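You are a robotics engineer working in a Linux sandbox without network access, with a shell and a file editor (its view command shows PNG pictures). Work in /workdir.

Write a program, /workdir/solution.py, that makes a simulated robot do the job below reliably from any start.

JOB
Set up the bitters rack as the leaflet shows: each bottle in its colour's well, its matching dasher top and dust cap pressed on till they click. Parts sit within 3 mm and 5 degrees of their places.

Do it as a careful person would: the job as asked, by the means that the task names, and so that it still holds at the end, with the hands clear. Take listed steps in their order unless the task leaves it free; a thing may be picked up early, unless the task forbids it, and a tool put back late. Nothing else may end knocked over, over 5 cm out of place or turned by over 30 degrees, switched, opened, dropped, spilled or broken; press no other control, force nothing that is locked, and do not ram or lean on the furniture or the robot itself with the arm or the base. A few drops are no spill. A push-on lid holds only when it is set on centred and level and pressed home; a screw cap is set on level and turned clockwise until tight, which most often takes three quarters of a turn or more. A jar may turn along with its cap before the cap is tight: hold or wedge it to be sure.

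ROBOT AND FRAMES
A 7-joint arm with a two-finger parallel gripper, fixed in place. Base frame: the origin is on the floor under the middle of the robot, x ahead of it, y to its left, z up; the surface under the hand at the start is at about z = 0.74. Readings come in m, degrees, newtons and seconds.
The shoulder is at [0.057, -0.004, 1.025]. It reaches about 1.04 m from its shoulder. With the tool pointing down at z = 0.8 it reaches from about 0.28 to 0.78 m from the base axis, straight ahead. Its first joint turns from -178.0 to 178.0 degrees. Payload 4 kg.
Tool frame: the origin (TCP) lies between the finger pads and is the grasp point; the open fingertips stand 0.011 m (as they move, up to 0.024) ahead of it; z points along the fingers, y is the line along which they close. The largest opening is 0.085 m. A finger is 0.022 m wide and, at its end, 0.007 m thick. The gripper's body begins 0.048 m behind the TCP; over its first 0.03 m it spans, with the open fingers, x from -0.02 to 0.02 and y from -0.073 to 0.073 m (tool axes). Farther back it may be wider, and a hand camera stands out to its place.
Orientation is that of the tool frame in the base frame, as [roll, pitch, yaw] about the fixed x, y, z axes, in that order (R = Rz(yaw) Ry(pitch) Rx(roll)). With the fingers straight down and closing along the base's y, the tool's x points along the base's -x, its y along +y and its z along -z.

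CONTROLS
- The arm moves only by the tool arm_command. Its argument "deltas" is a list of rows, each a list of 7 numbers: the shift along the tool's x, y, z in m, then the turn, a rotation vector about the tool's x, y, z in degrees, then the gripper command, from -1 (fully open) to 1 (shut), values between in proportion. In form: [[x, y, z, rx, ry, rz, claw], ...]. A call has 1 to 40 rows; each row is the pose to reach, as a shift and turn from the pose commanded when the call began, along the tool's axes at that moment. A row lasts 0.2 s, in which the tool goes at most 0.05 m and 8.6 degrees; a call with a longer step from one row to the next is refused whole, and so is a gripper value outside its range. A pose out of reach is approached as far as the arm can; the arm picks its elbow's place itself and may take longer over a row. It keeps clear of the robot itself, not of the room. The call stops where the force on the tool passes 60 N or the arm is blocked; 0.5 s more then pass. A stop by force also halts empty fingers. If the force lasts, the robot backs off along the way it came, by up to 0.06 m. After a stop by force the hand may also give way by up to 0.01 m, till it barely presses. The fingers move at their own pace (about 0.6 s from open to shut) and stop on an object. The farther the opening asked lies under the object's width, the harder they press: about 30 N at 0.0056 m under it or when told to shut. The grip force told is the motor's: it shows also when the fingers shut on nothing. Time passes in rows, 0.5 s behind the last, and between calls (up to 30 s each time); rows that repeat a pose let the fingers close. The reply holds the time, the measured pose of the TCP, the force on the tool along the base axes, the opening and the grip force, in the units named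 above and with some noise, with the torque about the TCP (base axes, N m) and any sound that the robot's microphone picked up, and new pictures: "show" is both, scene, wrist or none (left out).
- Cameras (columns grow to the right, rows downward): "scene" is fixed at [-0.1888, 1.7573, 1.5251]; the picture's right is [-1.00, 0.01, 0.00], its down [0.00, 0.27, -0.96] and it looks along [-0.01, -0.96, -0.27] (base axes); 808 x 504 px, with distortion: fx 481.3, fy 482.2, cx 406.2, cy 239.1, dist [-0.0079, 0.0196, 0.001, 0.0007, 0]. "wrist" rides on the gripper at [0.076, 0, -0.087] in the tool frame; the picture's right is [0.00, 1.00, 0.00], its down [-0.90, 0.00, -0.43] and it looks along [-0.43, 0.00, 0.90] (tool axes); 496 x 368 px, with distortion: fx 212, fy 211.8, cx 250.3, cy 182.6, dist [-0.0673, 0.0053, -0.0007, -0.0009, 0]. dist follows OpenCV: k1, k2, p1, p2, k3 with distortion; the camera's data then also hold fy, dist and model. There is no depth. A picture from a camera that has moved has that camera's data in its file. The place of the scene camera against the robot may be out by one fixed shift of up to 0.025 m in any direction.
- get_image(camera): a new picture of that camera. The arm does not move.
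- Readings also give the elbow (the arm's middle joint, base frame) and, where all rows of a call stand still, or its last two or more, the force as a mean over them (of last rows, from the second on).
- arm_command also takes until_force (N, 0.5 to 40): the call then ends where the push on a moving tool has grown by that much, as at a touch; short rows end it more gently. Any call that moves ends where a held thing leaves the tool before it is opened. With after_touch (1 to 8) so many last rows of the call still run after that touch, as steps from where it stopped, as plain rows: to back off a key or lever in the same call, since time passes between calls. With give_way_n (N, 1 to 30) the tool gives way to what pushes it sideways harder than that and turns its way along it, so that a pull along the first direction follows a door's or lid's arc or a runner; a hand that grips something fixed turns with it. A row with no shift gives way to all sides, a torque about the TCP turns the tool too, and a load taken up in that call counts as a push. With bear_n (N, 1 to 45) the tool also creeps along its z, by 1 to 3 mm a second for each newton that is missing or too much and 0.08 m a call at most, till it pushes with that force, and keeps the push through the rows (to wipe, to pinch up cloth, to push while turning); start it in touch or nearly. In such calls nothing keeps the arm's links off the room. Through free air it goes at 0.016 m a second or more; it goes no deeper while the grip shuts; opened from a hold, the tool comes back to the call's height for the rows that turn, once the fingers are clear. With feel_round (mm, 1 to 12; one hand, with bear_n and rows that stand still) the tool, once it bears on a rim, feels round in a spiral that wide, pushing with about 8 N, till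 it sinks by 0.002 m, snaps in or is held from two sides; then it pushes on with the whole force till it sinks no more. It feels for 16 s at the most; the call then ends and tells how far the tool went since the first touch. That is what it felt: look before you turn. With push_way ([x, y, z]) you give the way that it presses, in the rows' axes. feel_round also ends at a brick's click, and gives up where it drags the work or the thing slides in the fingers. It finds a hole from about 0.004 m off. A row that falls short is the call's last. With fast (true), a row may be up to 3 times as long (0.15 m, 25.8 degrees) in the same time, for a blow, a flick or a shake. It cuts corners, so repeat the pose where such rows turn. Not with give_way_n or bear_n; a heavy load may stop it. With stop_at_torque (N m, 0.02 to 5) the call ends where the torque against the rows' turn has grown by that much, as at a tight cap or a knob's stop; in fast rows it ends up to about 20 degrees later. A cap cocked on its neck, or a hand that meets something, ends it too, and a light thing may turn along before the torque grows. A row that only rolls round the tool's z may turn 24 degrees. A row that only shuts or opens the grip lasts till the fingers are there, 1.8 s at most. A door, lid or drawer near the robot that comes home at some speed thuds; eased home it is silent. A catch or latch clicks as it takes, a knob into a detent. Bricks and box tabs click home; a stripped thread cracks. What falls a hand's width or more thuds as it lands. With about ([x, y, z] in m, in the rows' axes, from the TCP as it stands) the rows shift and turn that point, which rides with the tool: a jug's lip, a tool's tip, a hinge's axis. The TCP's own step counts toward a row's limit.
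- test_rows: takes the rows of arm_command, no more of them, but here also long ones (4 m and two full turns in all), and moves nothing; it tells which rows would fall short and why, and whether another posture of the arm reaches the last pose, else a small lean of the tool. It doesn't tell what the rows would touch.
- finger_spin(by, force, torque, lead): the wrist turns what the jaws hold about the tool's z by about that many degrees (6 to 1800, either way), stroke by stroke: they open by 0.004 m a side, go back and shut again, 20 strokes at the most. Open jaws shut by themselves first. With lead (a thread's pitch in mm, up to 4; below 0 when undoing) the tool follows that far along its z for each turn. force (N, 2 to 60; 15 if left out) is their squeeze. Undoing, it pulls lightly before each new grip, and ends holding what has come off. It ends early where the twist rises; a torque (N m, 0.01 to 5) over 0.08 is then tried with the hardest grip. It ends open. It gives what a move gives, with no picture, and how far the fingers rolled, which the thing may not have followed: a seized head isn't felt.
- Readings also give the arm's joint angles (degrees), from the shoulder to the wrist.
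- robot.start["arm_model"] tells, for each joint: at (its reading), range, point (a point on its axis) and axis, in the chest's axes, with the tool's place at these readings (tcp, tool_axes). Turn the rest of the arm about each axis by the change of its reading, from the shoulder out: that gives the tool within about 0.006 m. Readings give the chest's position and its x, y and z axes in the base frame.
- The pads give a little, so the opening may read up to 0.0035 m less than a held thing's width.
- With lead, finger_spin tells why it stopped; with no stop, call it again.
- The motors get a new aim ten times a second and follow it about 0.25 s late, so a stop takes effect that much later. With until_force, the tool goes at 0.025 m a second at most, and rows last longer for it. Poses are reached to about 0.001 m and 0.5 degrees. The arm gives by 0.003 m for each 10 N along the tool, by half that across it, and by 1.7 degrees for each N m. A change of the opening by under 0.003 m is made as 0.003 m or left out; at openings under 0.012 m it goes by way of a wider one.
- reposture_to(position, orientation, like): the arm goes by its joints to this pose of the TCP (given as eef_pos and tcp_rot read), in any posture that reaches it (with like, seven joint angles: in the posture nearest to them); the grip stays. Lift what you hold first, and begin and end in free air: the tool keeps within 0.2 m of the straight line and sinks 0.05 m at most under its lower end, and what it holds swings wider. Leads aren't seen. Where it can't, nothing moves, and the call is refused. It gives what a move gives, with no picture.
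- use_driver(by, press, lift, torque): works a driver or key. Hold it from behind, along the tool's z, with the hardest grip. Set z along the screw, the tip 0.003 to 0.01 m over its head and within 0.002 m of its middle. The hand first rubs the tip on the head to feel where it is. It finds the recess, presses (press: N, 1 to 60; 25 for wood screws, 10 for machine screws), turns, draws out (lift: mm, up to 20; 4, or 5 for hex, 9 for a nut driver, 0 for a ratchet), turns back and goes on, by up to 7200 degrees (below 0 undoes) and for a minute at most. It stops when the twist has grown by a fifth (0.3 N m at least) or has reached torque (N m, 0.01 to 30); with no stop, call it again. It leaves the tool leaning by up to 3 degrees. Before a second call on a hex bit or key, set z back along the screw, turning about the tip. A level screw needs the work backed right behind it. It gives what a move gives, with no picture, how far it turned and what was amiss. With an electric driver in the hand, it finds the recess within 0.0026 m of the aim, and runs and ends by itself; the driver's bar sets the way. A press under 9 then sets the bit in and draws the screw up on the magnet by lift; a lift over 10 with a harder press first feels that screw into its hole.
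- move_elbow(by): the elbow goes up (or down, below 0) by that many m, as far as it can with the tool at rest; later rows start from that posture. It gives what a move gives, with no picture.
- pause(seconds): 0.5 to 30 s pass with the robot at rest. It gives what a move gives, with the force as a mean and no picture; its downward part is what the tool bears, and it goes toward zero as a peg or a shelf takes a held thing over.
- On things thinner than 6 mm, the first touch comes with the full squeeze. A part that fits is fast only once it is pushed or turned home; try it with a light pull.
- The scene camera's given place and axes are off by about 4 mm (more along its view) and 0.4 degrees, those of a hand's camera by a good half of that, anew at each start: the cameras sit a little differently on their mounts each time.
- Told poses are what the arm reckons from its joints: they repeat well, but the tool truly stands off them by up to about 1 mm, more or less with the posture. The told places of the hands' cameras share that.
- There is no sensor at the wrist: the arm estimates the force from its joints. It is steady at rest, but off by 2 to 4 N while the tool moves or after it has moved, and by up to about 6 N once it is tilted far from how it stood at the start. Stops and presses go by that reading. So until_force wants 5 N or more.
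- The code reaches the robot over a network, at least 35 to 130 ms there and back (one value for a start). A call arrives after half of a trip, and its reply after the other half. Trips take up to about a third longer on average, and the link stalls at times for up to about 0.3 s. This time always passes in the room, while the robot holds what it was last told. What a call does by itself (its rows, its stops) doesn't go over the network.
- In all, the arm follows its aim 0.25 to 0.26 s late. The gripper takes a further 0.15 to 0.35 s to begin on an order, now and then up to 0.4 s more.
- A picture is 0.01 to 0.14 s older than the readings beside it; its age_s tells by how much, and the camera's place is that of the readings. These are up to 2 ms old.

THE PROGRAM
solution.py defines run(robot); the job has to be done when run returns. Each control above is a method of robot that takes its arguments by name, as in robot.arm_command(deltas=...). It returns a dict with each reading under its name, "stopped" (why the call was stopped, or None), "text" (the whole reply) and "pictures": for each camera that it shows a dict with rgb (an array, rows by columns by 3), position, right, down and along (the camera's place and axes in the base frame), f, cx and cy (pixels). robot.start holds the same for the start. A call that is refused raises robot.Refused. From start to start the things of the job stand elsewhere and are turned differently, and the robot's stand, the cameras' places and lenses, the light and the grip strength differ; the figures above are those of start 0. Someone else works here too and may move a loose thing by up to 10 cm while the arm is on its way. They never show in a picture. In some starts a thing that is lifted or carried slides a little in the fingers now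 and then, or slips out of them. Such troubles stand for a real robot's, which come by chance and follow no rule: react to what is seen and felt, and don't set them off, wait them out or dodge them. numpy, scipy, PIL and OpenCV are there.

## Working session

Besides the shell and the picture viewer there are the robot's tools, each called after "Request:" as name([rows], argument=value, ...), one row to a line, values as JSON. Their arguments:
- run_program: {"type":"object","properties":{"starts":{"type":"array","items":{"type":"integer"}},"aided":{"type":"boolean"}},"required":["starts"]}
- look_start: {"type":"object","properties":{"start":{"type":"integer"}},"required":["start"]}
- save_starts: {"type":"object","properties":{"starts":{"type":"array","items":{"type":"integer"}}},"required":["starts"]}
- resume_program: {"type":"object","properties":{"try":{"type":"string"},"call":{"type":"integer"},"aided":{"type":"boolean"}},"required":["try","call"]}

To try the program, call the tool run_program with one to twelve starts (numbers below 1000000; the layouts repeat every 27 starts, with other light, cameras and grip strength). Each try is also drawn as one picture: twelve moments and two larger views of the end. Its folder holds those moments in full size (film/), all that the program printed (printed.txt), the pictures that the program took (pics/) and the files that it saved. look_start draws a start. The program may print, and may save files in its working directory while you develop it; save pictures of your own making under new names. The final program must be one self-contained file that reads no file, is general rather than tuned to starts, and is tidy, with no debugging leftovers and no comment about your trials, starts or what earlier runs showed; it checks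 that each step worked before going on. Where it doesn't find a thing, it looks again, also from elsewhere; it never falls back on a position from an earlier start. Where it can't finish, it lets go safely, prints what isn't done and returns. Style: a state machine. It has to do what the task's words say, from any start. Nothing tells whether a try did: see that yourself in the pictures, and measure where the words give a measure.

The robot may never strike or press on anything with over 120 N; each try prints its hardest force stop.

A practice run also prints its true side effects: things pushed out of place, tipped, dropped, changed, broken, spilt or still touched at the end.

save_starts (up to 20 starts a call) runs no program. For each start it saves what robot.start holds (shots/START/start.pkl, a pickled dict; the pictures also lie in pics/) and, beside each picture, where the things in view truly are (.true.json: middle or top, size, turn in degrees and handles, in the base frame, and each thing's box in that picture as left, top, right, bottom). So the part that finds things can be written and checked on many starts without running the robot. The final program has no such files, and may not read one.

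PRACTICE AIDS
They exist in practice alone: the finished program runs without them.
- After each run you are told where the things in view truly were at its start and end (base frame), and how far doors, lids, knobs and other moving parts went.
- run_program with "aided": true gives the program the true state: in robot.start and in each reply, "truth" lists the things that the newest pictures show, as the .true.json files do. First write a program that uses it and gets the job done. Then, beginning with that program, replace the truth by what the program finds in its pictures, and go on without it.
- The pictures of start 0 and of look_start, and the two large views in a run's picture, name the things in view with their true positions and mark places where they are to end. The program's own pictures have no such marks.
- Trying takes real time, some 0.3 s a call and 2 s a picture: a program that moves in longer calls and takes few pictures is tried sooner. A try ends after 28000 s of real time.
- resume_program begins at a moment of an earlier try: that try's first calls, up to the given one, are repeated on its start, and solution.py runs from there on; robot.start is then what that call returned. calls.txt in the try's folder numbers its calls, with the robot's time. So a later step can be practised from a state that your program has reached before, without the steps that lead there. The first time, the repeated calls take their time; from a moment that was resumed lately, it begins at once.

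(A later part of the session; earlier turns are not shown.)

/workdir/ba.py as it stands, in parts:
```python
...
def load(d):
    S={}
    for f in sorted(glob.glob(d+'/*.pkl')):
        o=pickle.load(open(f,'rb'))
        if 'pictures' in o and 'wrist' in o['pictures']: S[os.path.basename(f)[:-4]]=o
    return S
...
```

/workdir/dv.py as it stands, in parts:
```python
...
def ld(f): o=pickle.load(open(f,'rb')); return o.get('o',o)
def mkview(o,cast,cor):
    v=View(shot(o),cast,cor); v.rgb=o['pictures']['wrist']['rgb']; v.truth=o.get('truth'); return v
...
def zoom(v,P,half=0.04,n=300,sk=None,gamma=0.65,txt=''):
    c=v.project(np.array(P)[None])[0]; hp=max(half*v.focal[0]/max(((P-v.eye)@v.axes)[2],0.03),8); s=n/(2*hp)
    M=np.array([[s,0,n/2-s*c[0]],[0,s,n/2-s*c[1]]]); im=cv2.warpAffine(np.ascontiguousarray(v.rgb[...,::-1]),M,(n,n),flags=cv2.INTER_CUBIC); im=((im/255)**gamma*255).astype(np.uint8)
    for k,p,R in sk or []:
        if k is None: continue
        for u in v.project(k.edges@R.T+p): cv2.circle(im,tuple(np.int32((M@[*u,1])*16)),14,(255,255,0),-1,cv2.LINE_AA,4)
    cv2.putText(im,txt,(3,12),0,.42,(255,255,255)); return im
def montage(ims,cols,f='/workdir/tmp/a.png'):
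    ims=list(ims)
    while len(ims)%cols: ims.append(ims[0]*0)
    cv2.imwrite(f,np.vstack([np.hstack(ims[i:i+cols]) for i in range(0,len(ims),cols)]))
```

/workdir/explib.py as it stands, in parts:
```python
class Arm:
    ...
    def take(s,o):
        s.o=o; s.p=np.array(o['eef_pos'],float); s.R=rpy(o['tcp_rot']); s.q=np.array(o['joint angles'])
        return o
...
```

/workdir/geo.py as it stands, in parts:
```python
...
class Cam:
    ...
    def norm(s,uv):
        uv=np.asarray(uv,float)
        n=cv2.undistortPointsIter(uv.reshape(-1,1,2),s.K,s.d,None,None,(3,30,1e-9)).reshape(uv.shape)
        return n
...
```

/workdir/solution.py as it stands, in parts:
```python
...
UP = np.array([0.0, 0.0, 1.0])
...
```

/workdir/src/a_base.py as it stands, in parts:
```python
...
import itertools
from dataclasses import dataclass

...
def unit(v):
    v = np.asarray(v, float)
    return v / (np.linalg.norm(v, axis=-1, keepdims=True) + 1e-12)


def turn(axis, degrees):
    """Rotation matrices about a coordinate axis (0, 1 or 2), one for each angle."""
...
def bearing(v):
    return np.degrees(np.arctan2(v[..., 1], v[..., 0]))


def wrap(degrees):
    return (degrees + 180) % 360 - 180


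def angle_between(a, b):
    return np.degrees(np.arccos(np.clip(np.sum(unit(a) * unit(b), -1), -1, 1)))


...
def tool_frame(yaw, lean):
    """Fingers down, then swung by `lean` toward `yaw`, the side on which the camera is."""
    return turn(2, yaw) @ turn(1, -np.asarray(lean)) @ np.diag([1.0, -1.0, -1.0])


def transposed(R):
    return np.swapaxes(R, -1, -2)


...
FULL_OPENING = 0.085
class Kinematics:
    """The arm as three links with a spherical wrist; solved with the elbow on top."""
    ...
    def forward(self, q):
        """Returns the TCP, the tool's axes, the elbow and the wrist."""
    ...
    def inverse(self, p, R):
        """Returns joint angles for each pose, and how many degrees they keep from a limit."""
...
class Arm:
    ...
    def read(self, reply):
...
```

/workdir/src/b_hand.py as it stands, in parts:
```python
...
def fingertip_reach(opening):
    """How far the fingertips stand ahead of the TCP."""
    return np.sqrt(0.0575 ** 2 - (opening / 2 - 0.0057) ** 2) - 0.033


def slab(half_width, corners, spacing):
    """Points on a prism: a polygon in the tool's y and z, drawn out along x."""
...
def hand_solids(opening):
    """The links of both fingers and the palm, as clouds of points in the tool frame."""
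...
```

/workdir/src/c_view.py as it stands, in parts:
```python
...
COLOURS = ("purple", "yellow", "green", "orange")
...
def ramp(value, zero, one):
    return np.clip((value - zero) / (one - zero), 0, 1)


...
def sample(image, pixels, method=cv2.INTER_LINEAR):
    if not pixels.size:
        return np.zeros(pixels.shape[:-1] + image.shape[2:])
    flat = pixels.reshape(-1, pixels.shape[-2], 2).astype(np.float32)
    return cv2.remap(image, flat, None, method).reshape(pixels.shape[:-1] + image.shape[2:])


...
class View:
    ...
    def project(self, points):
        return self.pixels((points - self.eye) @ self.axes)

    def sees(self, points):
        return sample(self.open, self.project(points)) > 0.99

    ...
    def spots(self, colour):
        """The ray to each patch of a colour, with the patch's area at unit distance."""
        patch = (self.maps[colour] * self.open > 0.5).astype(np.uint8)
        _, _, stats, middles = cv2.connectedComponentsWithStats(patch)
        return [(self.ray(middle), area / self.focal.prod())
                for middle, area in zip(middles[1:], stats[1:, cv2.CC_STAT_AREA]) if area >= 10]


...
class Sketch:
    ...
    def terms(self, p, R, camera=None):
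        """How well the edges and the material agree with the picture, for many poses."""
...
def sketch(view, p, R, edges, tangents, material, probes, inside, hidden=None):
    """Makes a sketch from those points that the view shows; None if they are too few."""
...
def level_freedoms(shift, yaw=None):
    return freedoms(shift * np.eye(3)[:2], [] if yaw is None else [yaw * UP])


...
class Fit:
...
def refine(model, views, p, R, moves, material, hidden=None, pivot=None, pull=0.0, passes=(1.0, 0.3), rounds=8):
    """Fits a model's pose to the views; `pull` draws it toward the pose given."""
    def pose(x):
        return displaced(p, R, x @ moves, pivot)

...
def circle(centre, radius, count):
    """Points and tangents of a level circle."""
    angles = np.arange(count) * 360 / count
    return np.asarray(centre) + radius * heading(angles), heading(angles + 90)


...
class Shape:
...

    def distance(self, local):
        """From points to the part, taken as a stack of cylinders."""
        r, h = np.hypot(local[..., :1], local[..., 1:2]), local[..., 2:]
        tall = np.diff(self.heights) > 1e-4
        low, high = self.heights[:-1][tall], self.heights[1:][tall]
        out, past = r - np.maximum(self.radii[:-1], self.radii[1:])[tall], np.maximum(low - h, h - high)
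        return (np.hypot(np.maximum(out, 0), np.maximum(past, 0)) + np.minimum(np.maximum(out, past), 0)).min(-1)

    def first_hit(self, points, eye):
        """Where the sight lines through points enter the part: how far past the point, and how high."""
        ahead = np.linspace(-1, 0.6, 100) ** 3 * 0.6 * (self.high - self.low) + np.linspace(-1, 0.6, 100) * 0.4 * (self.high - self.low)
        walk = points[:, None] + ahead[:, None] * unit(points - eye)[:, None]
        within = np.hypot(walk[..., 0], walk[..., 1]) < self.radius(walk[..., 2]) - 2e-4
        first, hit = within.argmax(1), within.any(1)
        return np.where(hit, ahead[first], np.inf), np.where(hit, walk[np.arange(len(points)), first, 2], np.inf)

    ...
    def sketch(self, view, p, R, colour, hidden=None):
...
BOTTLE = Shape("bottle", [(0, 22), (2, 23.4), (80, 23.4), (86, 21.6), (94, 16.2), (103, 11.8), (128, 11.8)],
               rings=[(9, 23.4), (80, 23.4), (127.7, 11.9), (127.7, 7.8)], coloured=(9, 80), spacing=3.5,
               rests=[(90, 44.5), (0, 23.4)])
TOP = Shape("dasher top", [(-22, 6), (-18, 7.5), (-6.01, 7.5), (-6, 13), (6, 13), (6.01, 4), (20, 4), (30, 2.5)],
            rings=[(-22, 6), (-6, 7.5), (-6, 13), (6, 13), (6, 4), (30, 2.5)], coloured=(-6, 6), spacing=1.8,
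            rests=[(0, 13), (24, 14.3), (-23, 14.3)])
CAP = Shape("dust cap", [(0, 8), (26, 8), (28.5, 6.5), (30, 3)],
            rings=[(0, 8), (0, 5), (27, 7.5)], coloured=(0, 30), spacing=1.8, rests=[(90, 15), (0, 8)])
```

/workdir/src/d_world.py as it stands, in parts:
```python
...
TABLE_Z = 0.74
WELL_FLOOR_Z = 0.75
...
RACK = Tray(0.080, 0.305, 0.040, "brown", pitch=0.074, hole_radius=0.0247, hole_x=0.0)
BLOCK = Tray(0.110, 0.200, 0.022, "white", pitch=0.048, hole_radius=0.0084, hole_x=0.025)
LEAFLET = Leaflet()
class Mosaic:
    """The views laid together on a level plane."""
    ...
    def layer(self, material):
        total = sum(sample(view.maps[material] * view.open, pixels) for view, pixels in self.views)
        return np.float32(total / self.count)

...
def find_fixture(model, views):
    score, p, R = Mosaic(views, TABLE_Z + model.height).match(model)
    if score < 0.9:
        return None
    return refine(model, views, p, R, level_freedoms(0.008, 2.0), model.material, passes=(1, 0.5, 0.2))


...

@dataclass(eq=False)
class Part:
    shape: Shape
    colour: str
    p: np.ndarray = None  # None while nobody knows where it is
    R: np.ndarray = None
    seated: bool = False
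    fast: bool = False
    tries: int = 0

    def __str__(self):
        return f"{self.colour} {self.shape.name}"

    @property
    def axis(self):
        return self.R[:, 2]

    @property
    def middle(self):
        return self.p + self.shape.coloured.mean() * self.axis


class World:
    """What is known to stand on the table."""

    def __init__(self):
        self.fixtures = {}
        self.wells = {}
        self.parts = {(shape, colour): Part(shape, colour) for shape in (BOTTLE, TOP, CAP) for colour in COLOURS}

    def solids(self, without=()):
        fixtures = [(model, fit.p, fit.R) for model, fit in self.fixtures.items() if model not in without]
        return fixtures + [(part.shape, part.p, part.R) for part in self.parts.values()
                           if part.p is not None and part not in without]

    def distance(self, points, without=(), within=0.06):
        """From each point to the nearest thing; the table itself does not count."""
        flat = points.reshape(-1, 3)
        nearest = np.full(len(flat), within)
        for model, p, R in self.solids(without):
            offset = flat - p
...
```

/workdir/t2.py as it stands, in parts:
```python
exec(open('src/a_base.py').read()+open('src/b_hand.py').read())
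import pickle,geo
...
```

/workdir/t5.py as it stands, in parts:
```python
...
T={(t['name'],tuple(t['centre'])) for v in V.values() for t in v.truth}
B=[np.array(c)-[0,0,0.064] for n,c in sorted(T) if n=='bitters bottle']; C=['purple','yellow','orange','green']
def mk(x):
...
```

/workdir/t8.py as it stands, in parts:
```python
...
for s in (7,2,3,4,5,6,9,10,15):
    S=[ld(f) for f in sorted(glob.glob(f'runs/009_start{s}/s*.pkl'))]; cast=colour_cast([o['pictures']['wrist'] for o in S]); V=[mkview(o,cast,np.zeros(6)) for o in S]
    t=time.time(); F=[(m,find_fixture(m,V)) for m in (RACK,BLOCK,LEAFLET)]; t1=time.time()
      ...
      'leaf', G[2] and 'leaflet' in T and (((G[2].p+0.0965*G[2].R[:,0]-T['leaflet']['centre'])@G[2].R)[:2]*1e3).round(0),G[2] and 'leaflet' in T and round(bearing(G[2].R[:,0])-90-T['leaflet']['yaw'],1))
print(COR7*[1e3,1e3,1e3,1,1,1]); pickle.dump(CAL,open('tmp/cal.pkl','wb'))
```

```bash
cd /workdir; python3 - <<'E'
import re
f='src/c_view.py'; s=open(f).read()
s=s.replace("""        ahead = np.linspace(-1, 0.6, 100) ** 3 * 0.6 * (self.high - self.low) + np.linspace(-1, 0.6, 100) * 0.4 * (self.high - self.low)
""","""        share = np.linspace(-1, 0.6, 100)
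        ahead = (0.6 * share ** 3 + 0.4 * share) * (self.high - self.low)
""")
s=s.replace('''    def distance(self, local):
        """From points to the part, taken''','''    def surface(self, p, R):
        """Points all over the part, at a pose."""
        rings = [circle(h * UP, r, 12)[0] for h, r in zip(self.heights, self.radii)]
        return np.vstack(rings) @ R.T + p

    def distance(self, local):
        """From points to the part, taken''')
open(f,'w').write(s)

f='src/d_world.py'; s=open(f).read()
i=s.index('@dataclass(eq=False)\nclass Part'); 
s=s[:i]+'''@dataclass(eq=False)
class Part:
    shape: Shape
    colour: str
    base: "Part" = None  # what it belongs on; None for a bottle
    p: np.ndarray = None  # None while its place is unknown
    R: np.ndarray = None
    trace: np.ndarray = None  # where it was before it went missing
    done: bool = False
    tries: int = 0
    searches: int = 0

    def __str__(self):
        return f"{self.colour} {self.shape.name}"

    @property
    def axis(self):
        return self.R[:, 2]

    @property
    def middle(self):
        return self.p + self.shape.coloured.mean() * self.axis

    def lose(self, trace):
        self.p, self.trace, self.done, self.searches = None, trace, False, 0


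SEATS = {TOP: 0.134, CAP: 0.006}  # how far a part's origin lies above its base's
USUAL_SCORE = {BOTTLE: 0.8, TOP: 0.65, CAP: 0.8}


class World:
    """What is known to stand on the table."""

    def __init__(self):
        self.fixtures = {}
        self.wells = {}
        self.table = np.zeros((0, 3))
        self.bare = np.zeros((0, 3))
        self.parts = []
        for colour in COLOURS:
            base = None
            for shape in (BOTTLE, TOP, CAP):
                base = Part(shape, colour, base)
                self.parts.append(base)

    def stack(self, colour):
        return [part for part in self.parts if part.colour == colour]

    def home(self, part):
        """Where a part's origin belongs."""
        if part.base:
            return part.base.p + SEATS[part.shape] * UP
        rack = self.fixtures[RACK]
        return np.r_[(rack.p + rack.R @ RACK.holes[self.wells[part.colour]])[:2], WELL_FLOOR_Z]

    def is_home(self, part):
        if part.p is None or (part.base and not part.base.done):
            return False
        return np.linalg.norm(part.p - self.home(part)) < 0.005 and angle_between(part.axis, UP) < 6

    def solids(self, without=()):
        fixtures = [(model, fit.p, fit.R) for model, fit in self.fixtures.items() if model not in without]
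        return fixtures + [(part.shape, part.p, part.R) for part in self.parts
                           if part.p is not None and part not in without]

    def distance(self, points, without=(), within=0.06):
        """From each point to the nearest thing; the table itself does not count."""
        flat = points.reshape(-1, 3)
        nearest = np.full(len(flat), within)
        for model, p, R in self.solids(without):
            offset = flat - p
            near = np.einsum("ij,ij->i", offset, offset) < (model.extent + within) ** 2
            nearest[near] = np.minimum(nearest[near], model.distance(offset[near] @ R))
        return nearest.reshape(points.shape[:-1])

    def shade(self, *without):
        """A test of which points other things hide from an eye."""
        def hidden(points, eye):
            steps = np.r_[0.004:0.05:0.006, 0.05:0.2:0.012]
            walk = points[:, None] + steps[:, None] * unit(eye - points)[:, None]
            return (self.distance(walk, without, within=0.005) < 0).any(1)
        return hidden

    def map_table(self, views):
        """Notes where the table lies, and where it is bare for a hand's width all round."""
        mosaic = Mosaic(views, TABLE_Z)
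        wood, grid = mosaic.layer("wood"), np.s_[::4, ::4]
        self.table = mosaic.points[grid][cv2.blur(wood, (9, 9))[grid] > 0.5]
        self.bare = mosaic.points[grid][cv2.erode(cv2.blur(wood, (9, 9)), np.ones((23, 23)))[grid] > 0.5]

    def read_labels(self, views):
        """Gives each colour the well that has a label of that colour in front of it."""
        rack = self.fixtures[RACK]
        patch = np.array([[0, y, z] for y in np.linspace(-0.025, 0.025, 9) for z in (-0.012, -0.02, -0.028)])
        votes = np.zeros((4, 4))
        for side in (-1, 1):
            for i, hole in enumerate(RACK.holes):
                points = (patch + hole + [side * RACK.half[0], 0, 0]) @ rack.R.T + rack.p
                for view in views:
                    facing = max(0, side * unit(view.eye - points[0]) @ rack.R[:, 0])
                    votes[:, i] += [facing * sample(view.maps[colour] * view.open, view.project(points)).mean()
                                    for colour in COLOURS]
        rows, wells = linear_sum_assignment(votes, maximize=True)
        if np.sort(votes[rows, wells])[1] > 0.15:
            self.wells = dict(zip(COLOURS, wells))

    def floor(self, p):
        """The height of the level surface under a point."""
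        for tray in (RACK, BLOCK):
            if tray in self.fixtures:
                fit = self.fixtures[tray]
                local = (p - fit.p) @ fit.R
                if tray is RACK and np.hypot(*(local - tray.holes)[:, :2].T).min() < 0.015:
                    return WELL_FLOOR_Z
                if np.all(np.abs(local[:2]) < tray.half[:2]):
                    return TABLE_Z + tray.height
        return TABLE_Z

    def explains(self, part, eye, ray):
        """Tells whether a patch of the part's colour belongs to some other known thing."""
        walk = eye + np.linspace(0, 1, 150)[:, None] * ray * (TABLE_Z - eye[2]) / ray[2]
        for other in self.stack(part.colour):
            if other is not part and other.p is not None:
                if other.shape.distance((walk - other.p) @ other.R).min() < 0.002:
                    return True
        leaflet = self.fixtures.get(LEAFLET)
        return leaflet is not None and LEAFLET.distance((walk - leaflet.p) @ leaflet.R).min() < 0

    def places(self, part, views):
        """Points over the table at which the views agree on the part's colour, the likeliest first."""
        shape, found = part.shape, []
        full = 2 * shape.girth * max(np.ptp(shape.coloured), 1.6 * shape.girth)
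        levels = (TABLE_Z, WELL_FLOOR_Z, TABLE_Z + BLOCK.height, TABLE_Z + RACK.height)
        for view in views:
            for ray, area in view.spots(part.colour):
                if ray[2] > -0.2 or self.explains(part, view.eye, ray):
                    continue
                for level, (_, height) in itertools.product(levels, shape.rests[:2]):
                    depth = (level + height - view.eye[2]) / ray[2]
                    point = view.eye + depth * ray
                    if (0.1 < area * depth ** 2 / np.linalg.norm(ray) / full < 1.8 and self.floor(point) == level
                            and np.any(np.linalg.norm(self.table - point, axis=1) < 0.12)
                            and (shape is BOTTLE or self.distance(point, [part]) > 0.003)):
                        found.append(point)
        if not found:
            return []
        points, hidden = np.array(found), self.shade(part, RACK)
        seen = np.array([view.sees(points) & ~hidden(points, view.eye) for view in views])
        shown = np.array([sample(view.maps[part.colour], view.project(points)) for view in views])
        agreement = (shown * seen).sum(0) / (seen.sum(0) + 0.5)
        chosen = []
        for i in np.argsort(-agreement):
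            if agreement[i] > max(0.2, 0.4 * agreement.max()):
                if all(np.linalg.norm(points[i] - p) > 1.5 * shape.girth for p in chosen):
                    chosen.append(points[i])
        return chosen[:4]

    def polish(self, part, views, p, R, shift=0.002):
        """Fits a resting part from a pose that is nearly right."""
        moves = level_freedoms(shift, None if R[2, 2] > 0.99 else 3)
        return refine(part.shape, views, p, R, moves, part.colour, self.shade(part))

    def fit_at(self, part, point, views):
        """The resting pose near a point that fits the views best."""
        def quality(view):
            shown = sample(view.maps[part.colour] * view.open, view.project(point[None]))[0]
            return (0.1 + shown) / np.linalg.norm(view.eye - point)

        shape, views, fits = part.shape, sorted(views, key=quality, reverse=True)[:3], []
        for rise, height in shape.rests:
            middle = np.r_[point[:2], self.floor(point) + height]
            for yaw in [0] if rise == 90 else range(0, 360, 20):
                R = turn(2, yaw) @ turn(1, 90 - rise)
                fits.append(refine(shape, views[:2], middle - shape.coloured.mean() * R[:, 2], R,
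                                   level_freedoms(0.3 * shape.girth, None if rise == 90 else 7), part.colour,
                                   pivot=middle, passes=(1.0,), rounds=6 if rise == 90 else 3))
            if rise == 90 and fits[0].score > 0.72:
                break
        fits.sort(key=lambda fit: -fit.score)
        return max((self.polish(part, views, fit.p, fit.R) for fit in fits[:4]), key=lambda fit: fit.score)

    def find(self, views):
        """Looks all over the views for the missing parts; of two that claim one place, the likelier gets it."""
        for shapes in ([BOTTLE], [TOP, CAP]):
            claims = []
            for part in self.parts:
                if part.p is None and part.shape in shapes:
                    fits = [self.fit_at(part, point, views) for point in self.places(part, views)]
                    if part.base and part.base.done:
                        fits.append(self.polish(part, views, self.home(part), np.eye(3)))
                    claims += [(fit.score - USUAL_SCORE[part.shape], part, fit) for fit in fits if fit.good]
            for _, part, fit in sorted(claims, key=lambda claim: -claim[0]):
                middle = fit.p + part.shape.coloured.mean() * fit.R[:, 2]
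                if part.p is None and self.distance(middle, [RACK, part.base]) > 0.002:
                    part.p, part.R = fit.p, fit.R

    def observe(self, part, view):
        """Measures a loose part anew, near where it was; tells whether it is still there."""
        fits = [self.polish(part, [view], part.p, part.R)]
        if not self.is_home(part):
            fits.append(self.fit_at(part, part.middle, [view]))
        fit = max(fits, key=lambda fit: fit.score)
        if fit.good:
            part.p, part.R = fit.p, fit.R
        return fit.good

    def missing_from(self, view):
        """The parts whose places the view shows to be empty."""
        gone = []
        for part in self.parts:
            if part.p is not None and np.linalg.norm(part.middle - view.eye) < 0.45:
                drawn = part.shape.sketch(view, part.p, part.R, part.colour, self.shade(part))
                if drawn and drawn.seen > 0.6 and drawn.terms(part.p[None], part.R[None])[1][0] < 0.15:
                    gone.append(part)
        return gone
'''
open(f,'w').write(s)
E
cat > t11.py <<'E'
from dv import *
CAL=pickle.load(open('tmp/cal.pkl','rb')); NM={BOTTLE:('bitters bottle',0.064),TOP:('dasher top',0.004),CAP:('dust cap',0.015)}
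for s in map(int,sys.argv[1:]):
    S=[ld(f) for f in sorted(glob.glob(f'runs/009_start{s}/s*.pkl'))]; V=[mkview(o,*CAL[s]) for o in S]
    W=World(); W.fixtures={m:f for m in (RACK,BLOCK,LEAFLET) if (f:=find_fixture(m,V))}; W.read_labels(V); W.map_table(V); T=[t for o in S for t in o['truth']]; out=[]; t0=time.time()
    W.find(V)
    for pt in W.parts:
            sh,c=pt.shape,pt.colour
            if pt.p is None: out.append(f'{sh.name[-3:]}{c[0]} NONE'); continue
            cen=pt.p+NM[sh][1]*pt.axis; t=min([t for t in T if t['name']==NM[sh][0]],key=lambda t:np.linalg.norm(cen-t['centre']))
            out.append(f"{sh.name[-3:]}{c[0]} {np.linalg.norm(cen-t['centre'])*1e3:.1f}"+(f"/{wrap(bearing(pt.axis)-t['yaw']-180):.0f}/{angle_between(pt.axis,UP)-t['tilt']:.0f}" if sh is TOP else ''))
    print(s,round(time.time()-t0),len(W.table),len(W.bare),' '.join(out),[[str(p) for p in W.missing_from(v)] for v in V if W.missing_from(v)])
    pickle.dump(({(RACK,BLOCK,LEAFLET).index(m):(f.p,f.R) for m,f in W.fixtures.items()},W.wells,[(p.p,p.R) for p in W.parts],W.table,W.bare),open(f'tmp/world{s}.pkl','wb'))
E
export OMP_NUM_THREADS=1; (python3 t11.py 2 3 4 5 15 > tmp/o1.txt 2>&1 &  python3 t11.py 6 7 9 10 > tmp/o2.txt 2>&1; wait); cat tmp/o1.txt tmp/o2.txt
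```

```text
2 54 1977 1019 tlep 0.9 topp 2.1/0/0 capp 0.3 tley 1.8 topy 1.6/0/0 capy 0.5 tleg 1.3 topg 1.7/2/0 capg 2.6 tleo 2.3 topo 2.4/-23/-1 capo 1.8 [['purple bottle']]
3 35 1945 882 tlep 1.4 topp 1.7/6/0 capp 1.4 tley 0.9 topy 1.4/2/0 capy 1.9 tleg 0.4 topg NONE capg 1.4 tleo 1.3 topo 0.8/-0/0 capo 1.7 [['green bottle']]
4 41 2049 1045 tlep 0.7 topp 0.8/5/0 capp 0.5 tley 1.2 topy 2.1/0/0 capy 1.5 tleg 1.5 topg 0.6/3/0 capg 1.7 tleo 1.2 topo 1.0/27/-1 capo 2.3 []
5 50 1963 958 tlep 1.6 topp 1.2/-0/0 capp 1.4 tley 0.7 topy 2.6/4/0 capy 1.9 tleg 1.8 topg 1.5/0/0 capg 1.6 tleo 1.4 topo 0.8/-2/0 capo 1.8 [['purple bottle']]
15 53 1949 811 tlep 0.8 topp 0.7/-1/0 capp 1.1 tley 1.7 topy 1.3/-1/0 capy 1.5 tleg 1.7 topg 1.8/27/-1 capg 1.9 tleo 1.4 topo 1.3/1/0 capo 2.0 []
6 57 1940 794 tlep 2.5 topp 1.1/-0/0 capp 1.1 tley 2.2 topy 0.6/-89/0 capy 1.8 tleg 1.8 topg 1.6/-0/0 capg 2.0 tleo 0.9 topo 2.0/1/0 capo 1.2 [['orange bottle']]
7 46 2105 1116 tlep 2.6 topp 1.0/-1/0 capp 1.9 tley 1.2 topy 2.1/2/0 capy 1.9 tleg 1.0 topg 0.9/3/0 capg 2.3 tleo 0.7 topo 0.8/-0/0 capo 1.7 [['purple bottle'], ['green bottle']]
9 46 1988 1030 tlep 1.1 topp 1.0/2/0 capp 0.4 tley 0.2 topy 1.0/-2/0 capy 1.4 tleg 2.4 topg 0.5/-0/0 capg 1.3 tleo 0.4 topo 0.3/2/0 capo 1.6 []
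10 58 1918 976 tlep 0.9 topp 0.6/2/0 capp 0.8 tley 2.1 topy 0.2/-2/0 capy 1.8 tleg 1.8 topg 1.7/2/0 capg 0.9 tleo 1.6 topo 0.8/-0/0 capo 0.7 []
```

```bash
cd /workdir; cat >> dv.py <<'E'
def ldworld(s):
    fx,wells,parts,table,bare=pickle.load(open(f'/workdir/tmp/world{s}.pkl','rb')); W=World(); W.fixtures={(RACK,BLOCK,LEAFLET)[k]:Fit(*v) for k,v in fx.items()}; W.wells=wells; W.table=table; W.bare=bare
    for pt,(p,R) in zip(W.parts,parts): pt.p,pt.R=p,R
    return W
E
cat > q.py <<'E'
from dv import *
CAL=pickle.load(open('tmp/cal.pkl','rb')); ims=[]
for s,c in ((2,'orange'),(6,'yellow'),(15,'green'),(3,'green')):
    S=[ld(f) for f in sorted(glob.glob(f'runs/009_start{s}/s*.pkl'))]; V=[mkview(o,*CAL[s]) for o in S]; W=ldworld(s); pt=W.stack(c)[1]
    T=[t for o in S for t in o['truth'] if t['name']=='dasher top']
    if pt.p is None:
        t=max(T,key=lambda t:min(np.linalg.norm(q.p-t['centre']) for q in W.parts if q.p is not None)); P=np.array(t['centre'])
    else: P=pt.p; t=min(T,key=lambda t:np.linalg.norm(P-t['centre']))
    print(s,t)
    for v in sorted([v for v in V if v.sees(P[None])[0]],key=lambda v:np.linalg.norm(v.eye-P))[:4]:
        ims.append(zoom(v,P,0.045,240,[(TOP.sketch(v,pt.p,pt.R,c),pt.p,pt.R)] if pt.p is not None else None))
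    while len(ims)%4: ims.append(ims[0]*0)
montage(ims,4)
E
python3 q.py
```

```text
2 {'name': 'dasher top', 'centre': [0.532, -0.475, 0.755], 'size': [0.026, 0.026, 0.052], 'yaw': -155.0, 'tilt': 67, 'foot_top_z': [0.731, 0.78]}
6 {'name': 'dasher top', 'centre': [0.655, -0.155, 0.753], 'size': [0.026, 0.026, 0.052], 'yaw': 73.0, 'tilt': 90, 'foot_top_z': [0.74, 0.766]}
15 {'name': 'dasher top', 'centre': [0.369, -0.613, 0.755], 'size': [0.026, 0.026, 0.052], 'yaw': -111.0, 'tilt': 67, 'foot_top_z': [0.731, 0.78]}
3 {'name': 'dasher top', 'centre': [0.738, 0.007, 0.753], 'size': [0.026, 0.026, 0.052], 'yaw': 105.0, 'tilt': 90, 'foot_top_z': [0.74, 0.766]}
```

View /workdir/tmp/a.png

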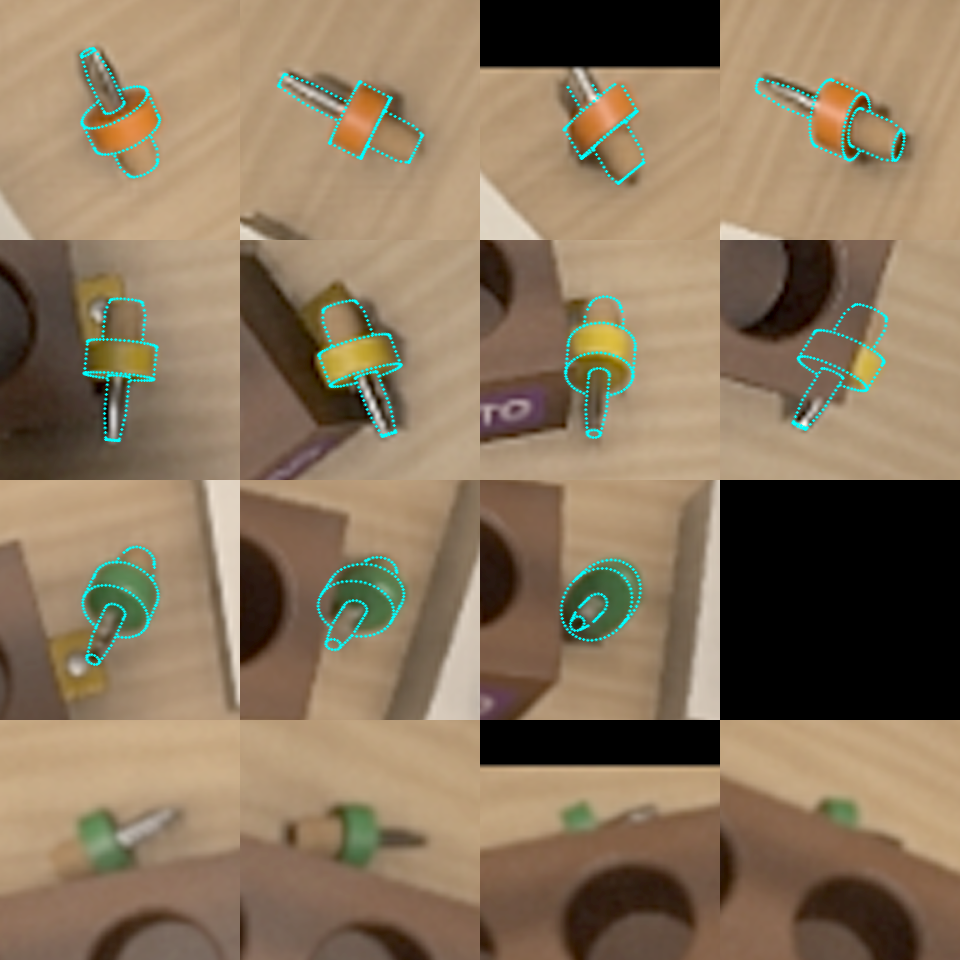

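```bash
cd /workdir; python3 - <<'E'
f='src/d_world.py'; s=open(f).read()
s=s.replace("np.array(found), self.shade(part, RACK)","np.array(found), self.shade(part)")
s=s.replace("""                if drawn and drawn.seen > 0.6 and drawn.terms(part.p[None], part.R[None])[1][0] < 0.15:
                    gone.append(part)
""","""                if drawn and drawn.seen > 0.6 and np.sum(drawn.probe_weights > 0) > 15:
                    if drawn.terms(part.p[None], part.R[None])[1][0] < 0.1:
                        gone.append(part)
""")
open(f,'w').write(s)
f='src/b_hand.py'; s=open(f).read()
s+='''

def hand_body(opening):
    """Points on the hand and its camera, and the room that each should have."""
    camera = slab(0.033, [(-0.045, -0.075), (0.045, -0.075), (0.045, -0.125), (-0.045, -0.125)], 0.02)
    clouds = hand_solids(opening) + [camera + [0.063, 0, 0]]
    room = [0, 0.002, 0.002, 0, 0.002, 0.002, 0.004, 0.008]
    return np.vstack(clouds), np.repeat(room, [len(cloud) for cloud in clouds])


def lowest_point(p, R, points):
    """How low some points of the tool lie at each pose."""
    return p[..., 2] + (R[..., 2, :] @ points.T).min(-1)
'''
open(f,'w').write(s)
E
cat > src/e_plan.py <<'E'

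# ---------------------------------------------------------------------------- planning

@dataclass
class Hold:
    """A place at which the fingers can take a part, from all sides."""
    heights: tuple  # the lowest that a finger may go, and the highest that the contact may lie
    width: float
    bite: float  # from the contact to the fingertips
    leans: tuple = (0, 130)  # between the fingers and the part's axis
    cost: float = 0.0


@dataclass
class Handling:
    depth: float  # how far the part goes into its place
    hover: float  # the gap at which the camera sees both the part and its place
    lean: float  # the best angle between the fingers and the part's axis
    holds: list


HANDLING = {
    BOTTLE: Handling(0.030, 0.020, 0, [Hold((0.104, 0.122), 0.0236, 0.012, (0, 50)),
                                       Hold((0.068, 0.068), 0.0468, 0.014, (60, 120))]),
    TOP: Handling(0.016, 0.040, 70, [Hold((0, 0), 0.026, 0.008, (40, 130)),
                                     Hold((0, 0), 0.026, 0.005, (40, 130), 0.7)]),
    CAP: Handling(0.024, 0.025, 0, [Hold((0.009, 0.021), 0.016, 0.008),
                                    Hold((0.009, 0.021), 0.016, 0.004, (60, 120), 0.5)])}
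GAPS = ((0.012, 0.0), (0.007, 0.2), (0.004, 0.6))  # between a finger and the part, with its cost
STAND_OFF = 0.04  # the last stretch to a part is straight down
YAWS = turn(2, np.arange(0, 360, 15))


@dataclass
class Plan:
    """How a part is to be held, and where and how turned it is to be put down."""
    part: Part
    contact: np.ndarray  # between the pads, in the part's frame
    grip_p: np.ndarray  # the tool's pose in the part's frame
    grip_R: np.ndarray
    width: float
    cost: float
    opening: float = FULL_OPENING
    q: np.ndarray = None
    spot: np.ndarray = None  # a place on the table; None when the part goes home
    goal_R: np.ndarray = None

    def tool_at(self, p, R):
        return p + R @ self.grip_p, R @ self.grip_R

    def part_at(self, tool_p, tool_R):
        R = tool_R @ self.grip_R.T
        return tool_p - R @ self.grip_p, R

    def regrip(self, tool_p, tool_R, p, R):
        self.grip_p, self.grip_R = (tool_p - p) @ R, R.T @ tool_R


def grips(part):
    """All the ways to hold a part."""
    def grip(height, frame, hold, cost):
        ahead = (fingertip_reach(hold.width) - hold.bite) * frame[:, 2]
        return Plan(part, height * UP, height * UP - ahead, frame, hold.width, cost + hold.cost)

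    handling, found = HANDLING[part.shape], []
    for hold, lean in itertools.product(handling.holds, range(-130, 131, 10)):
        if hold.leans[0] <= abs(lean) <= hold.leans[1]:
            low, high = hold.heights
            corner = hold.bite * np.cos(np.radians(lean)) + 0.011 * abs(np.sin(np.radians(lean)))
            cost = abs(abs(lean) - handling.lean) / 30 + max(0, -lean) / 60
            found += [grip(min(low + corner, high), frame, hold, cost) for frame in YAWS @ tool_frame(0, lean)]
    if part.shape is not BOTTLE:
        low, high = part.shape.low, part.shape.high
        ends = Hold((), high - low, 0.55 * part.shape.girth, cost=4.0)
        for side in (-1, 1):
            found += [grip((low + high) / 2, frame, ends, 0) for frame in YAWS @ turn(0, 90 * side) @ turn(1, 90)]
    return found


class Planner:
    """Chooses grips, places and routes that the arm can reach without touching anything."""

    def __init__(self, kin, world):
        self.kin, self.world = kin, world

    def level(self):
        """A height that clears all parts, wherever someone may have moved them."""
        tops = [part.p[2] + part.shape.high for part in self.world.parts if part.p is not None]
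        return max([TABLE_Z + BOTTLE.high] + tops) + 0.025

    def above(self, p, R, rise):
        """The tool's place that much higher, drawn toward the shoulder as far as its reach needs."""
        p = p + rise * UP
        wrist = p - self.kin.hand * R[..., 2] - self.kin.shoulder
        span = 0.975 * (self.kin.upper + self.kin.fore)
        excess = np.hypot(wrist[..., 0], wrist[..., 1]) - np.sqrt(np.maximum(span ** 2 - wrist[..., 2] ** 2, 0))
        return p - np.maximum(excess, 0)[..., None] * unit(wrist * [1, 1, 0])

    def hand_room(self, p, R, opening, without=()):
        points, room = hand_body(opening)
        return (self.world.distance(p[:, None] + points @ transposed(R), without, within=0.03) - room).min(1)

    def arm_room(self, q):
        tcp, R, elbow, wrist = self.kin.forward(q)
        links = np.concatenate([np.linspace(elbow, wrist, 8), np.linspace(wrist, tcp - 0.13 * R[..., 2], 6)])
        return np.minimum(self.world.distance(links, within=0.1), links[..., 2] - TABLE_Z).min(0) - 0.055

    def rate(self, p, R, rise, width, without):
        """For tool poses: the cost of working there and rising from there, the opening, and the joints."""
        column = np.stack([p, p + STAND_OFF * UP, self.above(p, R, max(rise, STAND_OFF))])
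        q, slack = self.kin.inverse(column, np.stack([R] * 3))
        points, room = hand_body(width)
        floor = (p[:, 2:] + R[:, 2] @ points.T - room).min(1) - TABLE_Z
        able = np.flatnonzero((slack.min(0) > 3) & (np.ptp(q, axis=0).max(1) < 70) & (floor > 0.001))
        cost, opening = np.full(len(p), np.inf), np.zeros(len(p))
        if len(able):
            p, R, between = p[able], R[able], column[1:, able].mean(0)
            overhead = np.minimum(self.hand_room(between, R, width + 0.02, without), self.arm_room(q[0, able]))
            strain = ramp(slack.min(0), 15, 3) + 2 * ramp(np.abs(q[..., 5]).min(0), 22, 5)
            for gap, price in GAPS:
                wide = min(width + 2 * gap, FULL_OPENING)
                room = np.minimum(self.hand_room(p, R, wide, without), overhead)
                trial = np.where(room > 0.0012, price + strain[able] + 2 * ramp(room, 0.012, 0.001), np.inf)
                opening[able] = np.where(trial < cost[able], wide, opening[able])
                cost[able] = np.minimum(trial, cost[able])
        return cost, opening, q[0]

    def picks(self, part):
        """The grips with which a part can be taken where it is, the best first."""
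        found = []
        own = self.world.stack(part.colour) if self.world.is_home(part) else [part]
        for width, plans in itertools.groupby(grips(part), lambda plan: plan.width):
            plans = [plan for plan in plans
                     if abs((part.R @ plan.grip_R)[2, 1]) < 0.3 and (part.R @ plan.grip_R)[2, 2] < -0.2]
            if plans:
                p, R = map(np.array, zip(*[plan.tool_at(part.p, part.R) for plan in plans]))
                rise = self.level() - part.shape.surface(part.p, part.R)[:, 2].min()
                for plan, cost, opening, q in zip(plans, *self.rate(p, R, rise, width, own)):
                    if np.isfinite(cost):
                        found.append(replace(plan, cost=plan.cost + cost, opening=opening, q=q))
        return sorted(found, key=lambda plan: plan.cost)

    def finish(self, plan, goal, frames):
        """Completes a plan with the best of several turns of the part at a goal; None if none will do."""
        part = plan.part
        p, R = plan.tool_at(goal, frames)
        rise = self.level() - part.shape.surface(goal, frames[0])[:, 2].min()
        own = [part] if plan.spot is not None else [part, part.base]
        cost, opening, q = self.rate(p, R, rise, plan.width, own)
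        cost += np.abs(q - plan.q).max(1) / 150
        best = cost.argmin()
        if np.isfinite(cost[best]):
            return replace(plan, cost=plan.cost + cost[best], goal_R=frames[best], release=opening[best])
        return None

    def homeward(self, plan, upright=np.eye(3)):
        if abs(plan.grip_R[2, 1]) > 0.3:
            return None
        return self.finish(replace(plan, spot=None), self.world.home(plan.part), YAWS @ upright)

    def aside(self, plan, resting):
        """Completes a plan with a free spot on the table, where the part lies as it does in `resting`."""
        bare, shape = self.world.bare, plan.part.shape
        free = self.world.distance(bare + 0.013 * UP, [plan.part], within=0.11)
        awkward = np.abs(np.linalg.norm(bare - self.kin.shoulder * [1, 1, 0] - TABLE_Z * UP, axis=1) - 0.47)
        price = 4 * awkward - 10 * free + 0.5 * np.linalg.norm(bare - self.kin.forward(plan.q)[0], axis=1)
        for spot in bare[np.argsort(price)[:12:3]]:
            spot = spot - shape.surface(np.zeros(3), resting)[:, 2].min() * UP
            done = self.finish(replace(plan, spot=spot), spot, YAWS @ resting)
            if done:
                return done
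        return None

    def plan_home(self, picks):
        """The best way from where a part is straight to its home."""
        best, hopeless = None, set()
        for plan in picks:
            if best and plan.cost > best.cost - 0.3:
                break
            lean = (*plan.grip_R[2].round(3), plan.grip_p[2].round(4))
            if lean not in hopeless:
                done = self.homeward(plan)
                if done is None:
                    hopeless.add(lean)
                elif best is None or done.cost < best.cost:
                    best = done
        return best

    def plan_aside(self, picks):
        """The best way to a spot from which the part is easy to take."""
        plans = (self.aside(plan, plan.part.R) for plan in picks[:6])
        return next((plan for plan in plans if plan), None)

    def plan(self, part):
        picks = self.picks(part)
        direct = self.plan_home(picks)
        detour = None if direct and direct.cost < 4 else self.plan_aside(picks)
        if detour:
            detour.cost += 3
        return min((plan for plan in (direct, detour) if plan), key=lambda plan: plan.cost, default=None)

    def route(self, start, end, load):
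        """Joint angles on the way between two postures, over the parts and clear of the leaflet."""
        routes = []
        for lift, bend in ((0, 0), (0, -8), (-10, 5), (0, -16), (-20, 15), (-10, -12), (-30, 25), (0, -30)):
            via = (start + end) / 2
            via += [0, lift, 0, bend, 0, -(lift + bend) * np.cos(np.radians(via[4])), 0]
            via = np.clip(via, self.kin.low + 2, self.kin.high - 2)
            path = np.vstack([np.linspace(start, via, 12, endpoint=False), np.linspace(via, end, 13)])
            p, R = self.kin.forward(path)[:2]
            low = lowest_point(p, R, load)
            sag = low.min() - min(self.level(), low[0], low[-1]) + 0.008
            room = min(self.world.distance(p[:, None] + load @ transposed(R)).min(), self.arm_room(path).min())
            routes.append((min(sag, room - 0.012, 0), path))
            if routes[-1][0] == 0:
                break
        return self.legs(max(routes, key=lambda route: route[0])[1])

    def legs(self, path):
        """Splits a joint path into stretches that are straight for the joints and nearly so for the tool."""
        p = self.kin.forward(path)[0]
        bow = np.linalg.norm(p - np.linspace(p[0], p[-1], len(p)), axis=1).max()
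        kink = np.abs(path - np.linspace(path[0], path[-1], len(p))).max()
        if len(p) < 3 or (bow < 0.16 and kink < 1 and p[:, 2].min() > min(p[0, 2], p[-1, 2]) - 0.035):
            return [path[-1]]
        half = len(path) // 2
        return self.legs(path[:half + 1]) + self.legs(path[half:])
E
sed -i 's/^from dataclasses import dataclass/from dataclasses import dataclass, replace\nfrom enum import Enum, auto/' src/a_base.py
python3 - <<'E'
f='/workdir/src/e_plan.py'; s=open(f).read()
s=s.replace("""    opening: float = FULL_OPENING
    q: np""","""    opening: float = FULL_OPENING
    release: float = FULL_OPENING
    q: np""")
open(f,'w').write(s)
E
cat > t12.py <<'E'
from dv import *
for s in map(int,sys.argv[1:]):
    W=ldworld(s); d=pickle.load(open(f'shots/{s}/start.pkl','rb')); P=Planner(Kinematics(d),W); out=[]; t0=time.time()
    for sh in (BOTTLE,TOP,CAP):
        due=[p for p in W.parts if p.shape is sh and p.p is not None and (not p.base or p.base.done)]
        while due:
            plans=[pl for p in due if (pl:=P.plan(p))]
            if not plans: out.append('STUCK '+str([str(p) for p in due])); break
            pl=min(plans,key=lambda x:x.cost); pt=pl.part; beta=np.degrees(np.arctan2(pl.grip_R[2,0],-pl.grip_R[2,2]))
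            out.append(f"{sh.name[-3:]}{pt.colour[0]} c{pl.cost:.1f} b{beta:.0f} o{pl.opening*1e3:.0f}"+(' ASIDE'+str(pl.spot.round(2)) if pl.spot is not None else ''))
            if pl.spot is not None:
                pt.p=pl.spot; pt.R=pl.goal_R; pt.tries+=1
                if pt.tries>2: due.remove(pt)
            else: pt.p,pt.R,pt.done=W.home(pt),np.eye(3),True; due.remove(pt)
    print(s,round(time.time()-t0),' | '.join(out))
E
export OMP_NUM_THREADS=1; (python3 t12.py 2 3 4 5 15 > tmp/o1.txt 2>&1 &  python3 t12.py 6 7 9 10 > tmp/o2.txt 2>&1; wait); cat tmp/o1.txt tmp/o2.txt
```

```text
2 15 tleg c0.2 b0 o48 | tlep c0.3 b0 o48 | tley c0.6 b10 o48 | tleo c1.5 b30 o48 | topo c0.8 b70 o50 | topp c1.4 b90 o50 | topy c2.4 b100 o50 | topg c4.8 b80 o34 | capy c0.4 b0 o40 | capg c0.5 b0 o40 | capo c0.5 b0 o40 | capp c0.6 b0 o40
3 9 tleg c0.2 b0 o48 | tley c0.3 b0 o48 | tleo c0.6 b10 o48 | tlep c1.0 b20 o48 | topy c0.8 b70 o50 | topo c0.9 b70 o50 | topp c2.8 b70 o40 | capp c0.4 b0 o40 | capo c0.5 b0 o40 | capy c0.5 b0 o40
4 15 tleo c0.2 b0 o48 | tley c0.3 b0 o48 | tlep c0.5 b0 o48 | tleg c0.7 b10 o48 | topo c1.8 b-70 o50 | topp c1.9 b80 o50 | topg c2.6 b80 o50 | topy c2.8 b90 o40 | capp c0.3 b0 o40 | capg c0.4 b0 o40 | capo c0.5 b0 o40 | capy c0.5 b0 o40
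5 10 tlep c0.2 b0 o48 | tley c0.2 b0 o48 | tleg c0.7 b10 o48 | tleo c1.4 b30 o48 | topp c0.6 b70 o50 | topy c0.7 b70 o50 | topg c0.8 b70 o50 | topo c1.6 b70 o50 | capp c0.4 b0 o40 | capy c0.4 b0 o40 | capg c0.5 b0 o40 | capo c0.5 b0 o40
15 11 tleo c0.2 b0 o48 | tley c0.3 b0 o48 | tlep c0.4 b0 o48 | tleg c1.0 b20 o48 | topp c0.6 b70 o50 | topy c2.1 b80 o50 | topo c2.4 b60 o50 | topg c5.4 b-60 o40 | capp c0.4 b0 o40 | capo c0.5 b0 o40 | capg c0.8 b10 o40 | capy c0.8 b10 o40
6 12 tleg c0.2 b0 o48 | tleo c0.4 b0 o48 | tlep c0.9 b10 o48 | tley c1.0 b20 o48 | topg c0.9 b70 o50 | topp c1.6 b90 o50 | topy c7.2 b-90 o76 ASIDE[0.52 0.1  0.75] | topy c1.9 b80 o50 | STUCK ['orange dasher top'] | capy c0.4 b0 o40 | capg c0.5 b0 o40 | capp c0.6 b0 o40
7 19 tleo c0.1 b0 o48 | tleg c0.2 b0 o48 | tley c0.3 b0 o48 | tlep c0.7 b10 o48 | topp c0.5 b70 o50 | topg c0.7 b70 o50 | topo c1.0 b70 o50 | topy c1.4 b70 o50 | capp c0.4 b0 o40 | capo c0.6 b0 o40 | capg c0.8 b10 o40 | capy c0.9 b10 o40
9 13 tley c0.3 b0 o48 | tleo c0.3 b0 o48 | tlep c0.6 b10 o48 | tleg c1.9 b40 o48 | topy c0.8 b70 o50 | topp c1.0 b70 o50 | topo c1.2 b50 o50 | topg c2.3 b90 o50 | capy c0.4 b0 o40 | capg c0.4 b0 o40 | capo c0.5 b0 o40 | capp c0.5 b0 o40
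10 11 tleg c0.2 b0 o48 | tlep c0.4 b0 o48 | tleo c1.1 b20 o48 | tley c1.5 b30 o48 | topp c0.6 b70 o50 | topo c1.2 b70 o50 | topy c2.0 b100 o50 | topg c7.0 b-100 o40 ASIDE[ 0.52 -0.1   0.75] | topg c1.9 b80 o50 | capy c0.4 b0 o40 | capg c0.5 b0 o40 | capo c0.5 b0 o40 | capp c0.5 b0 o40
```

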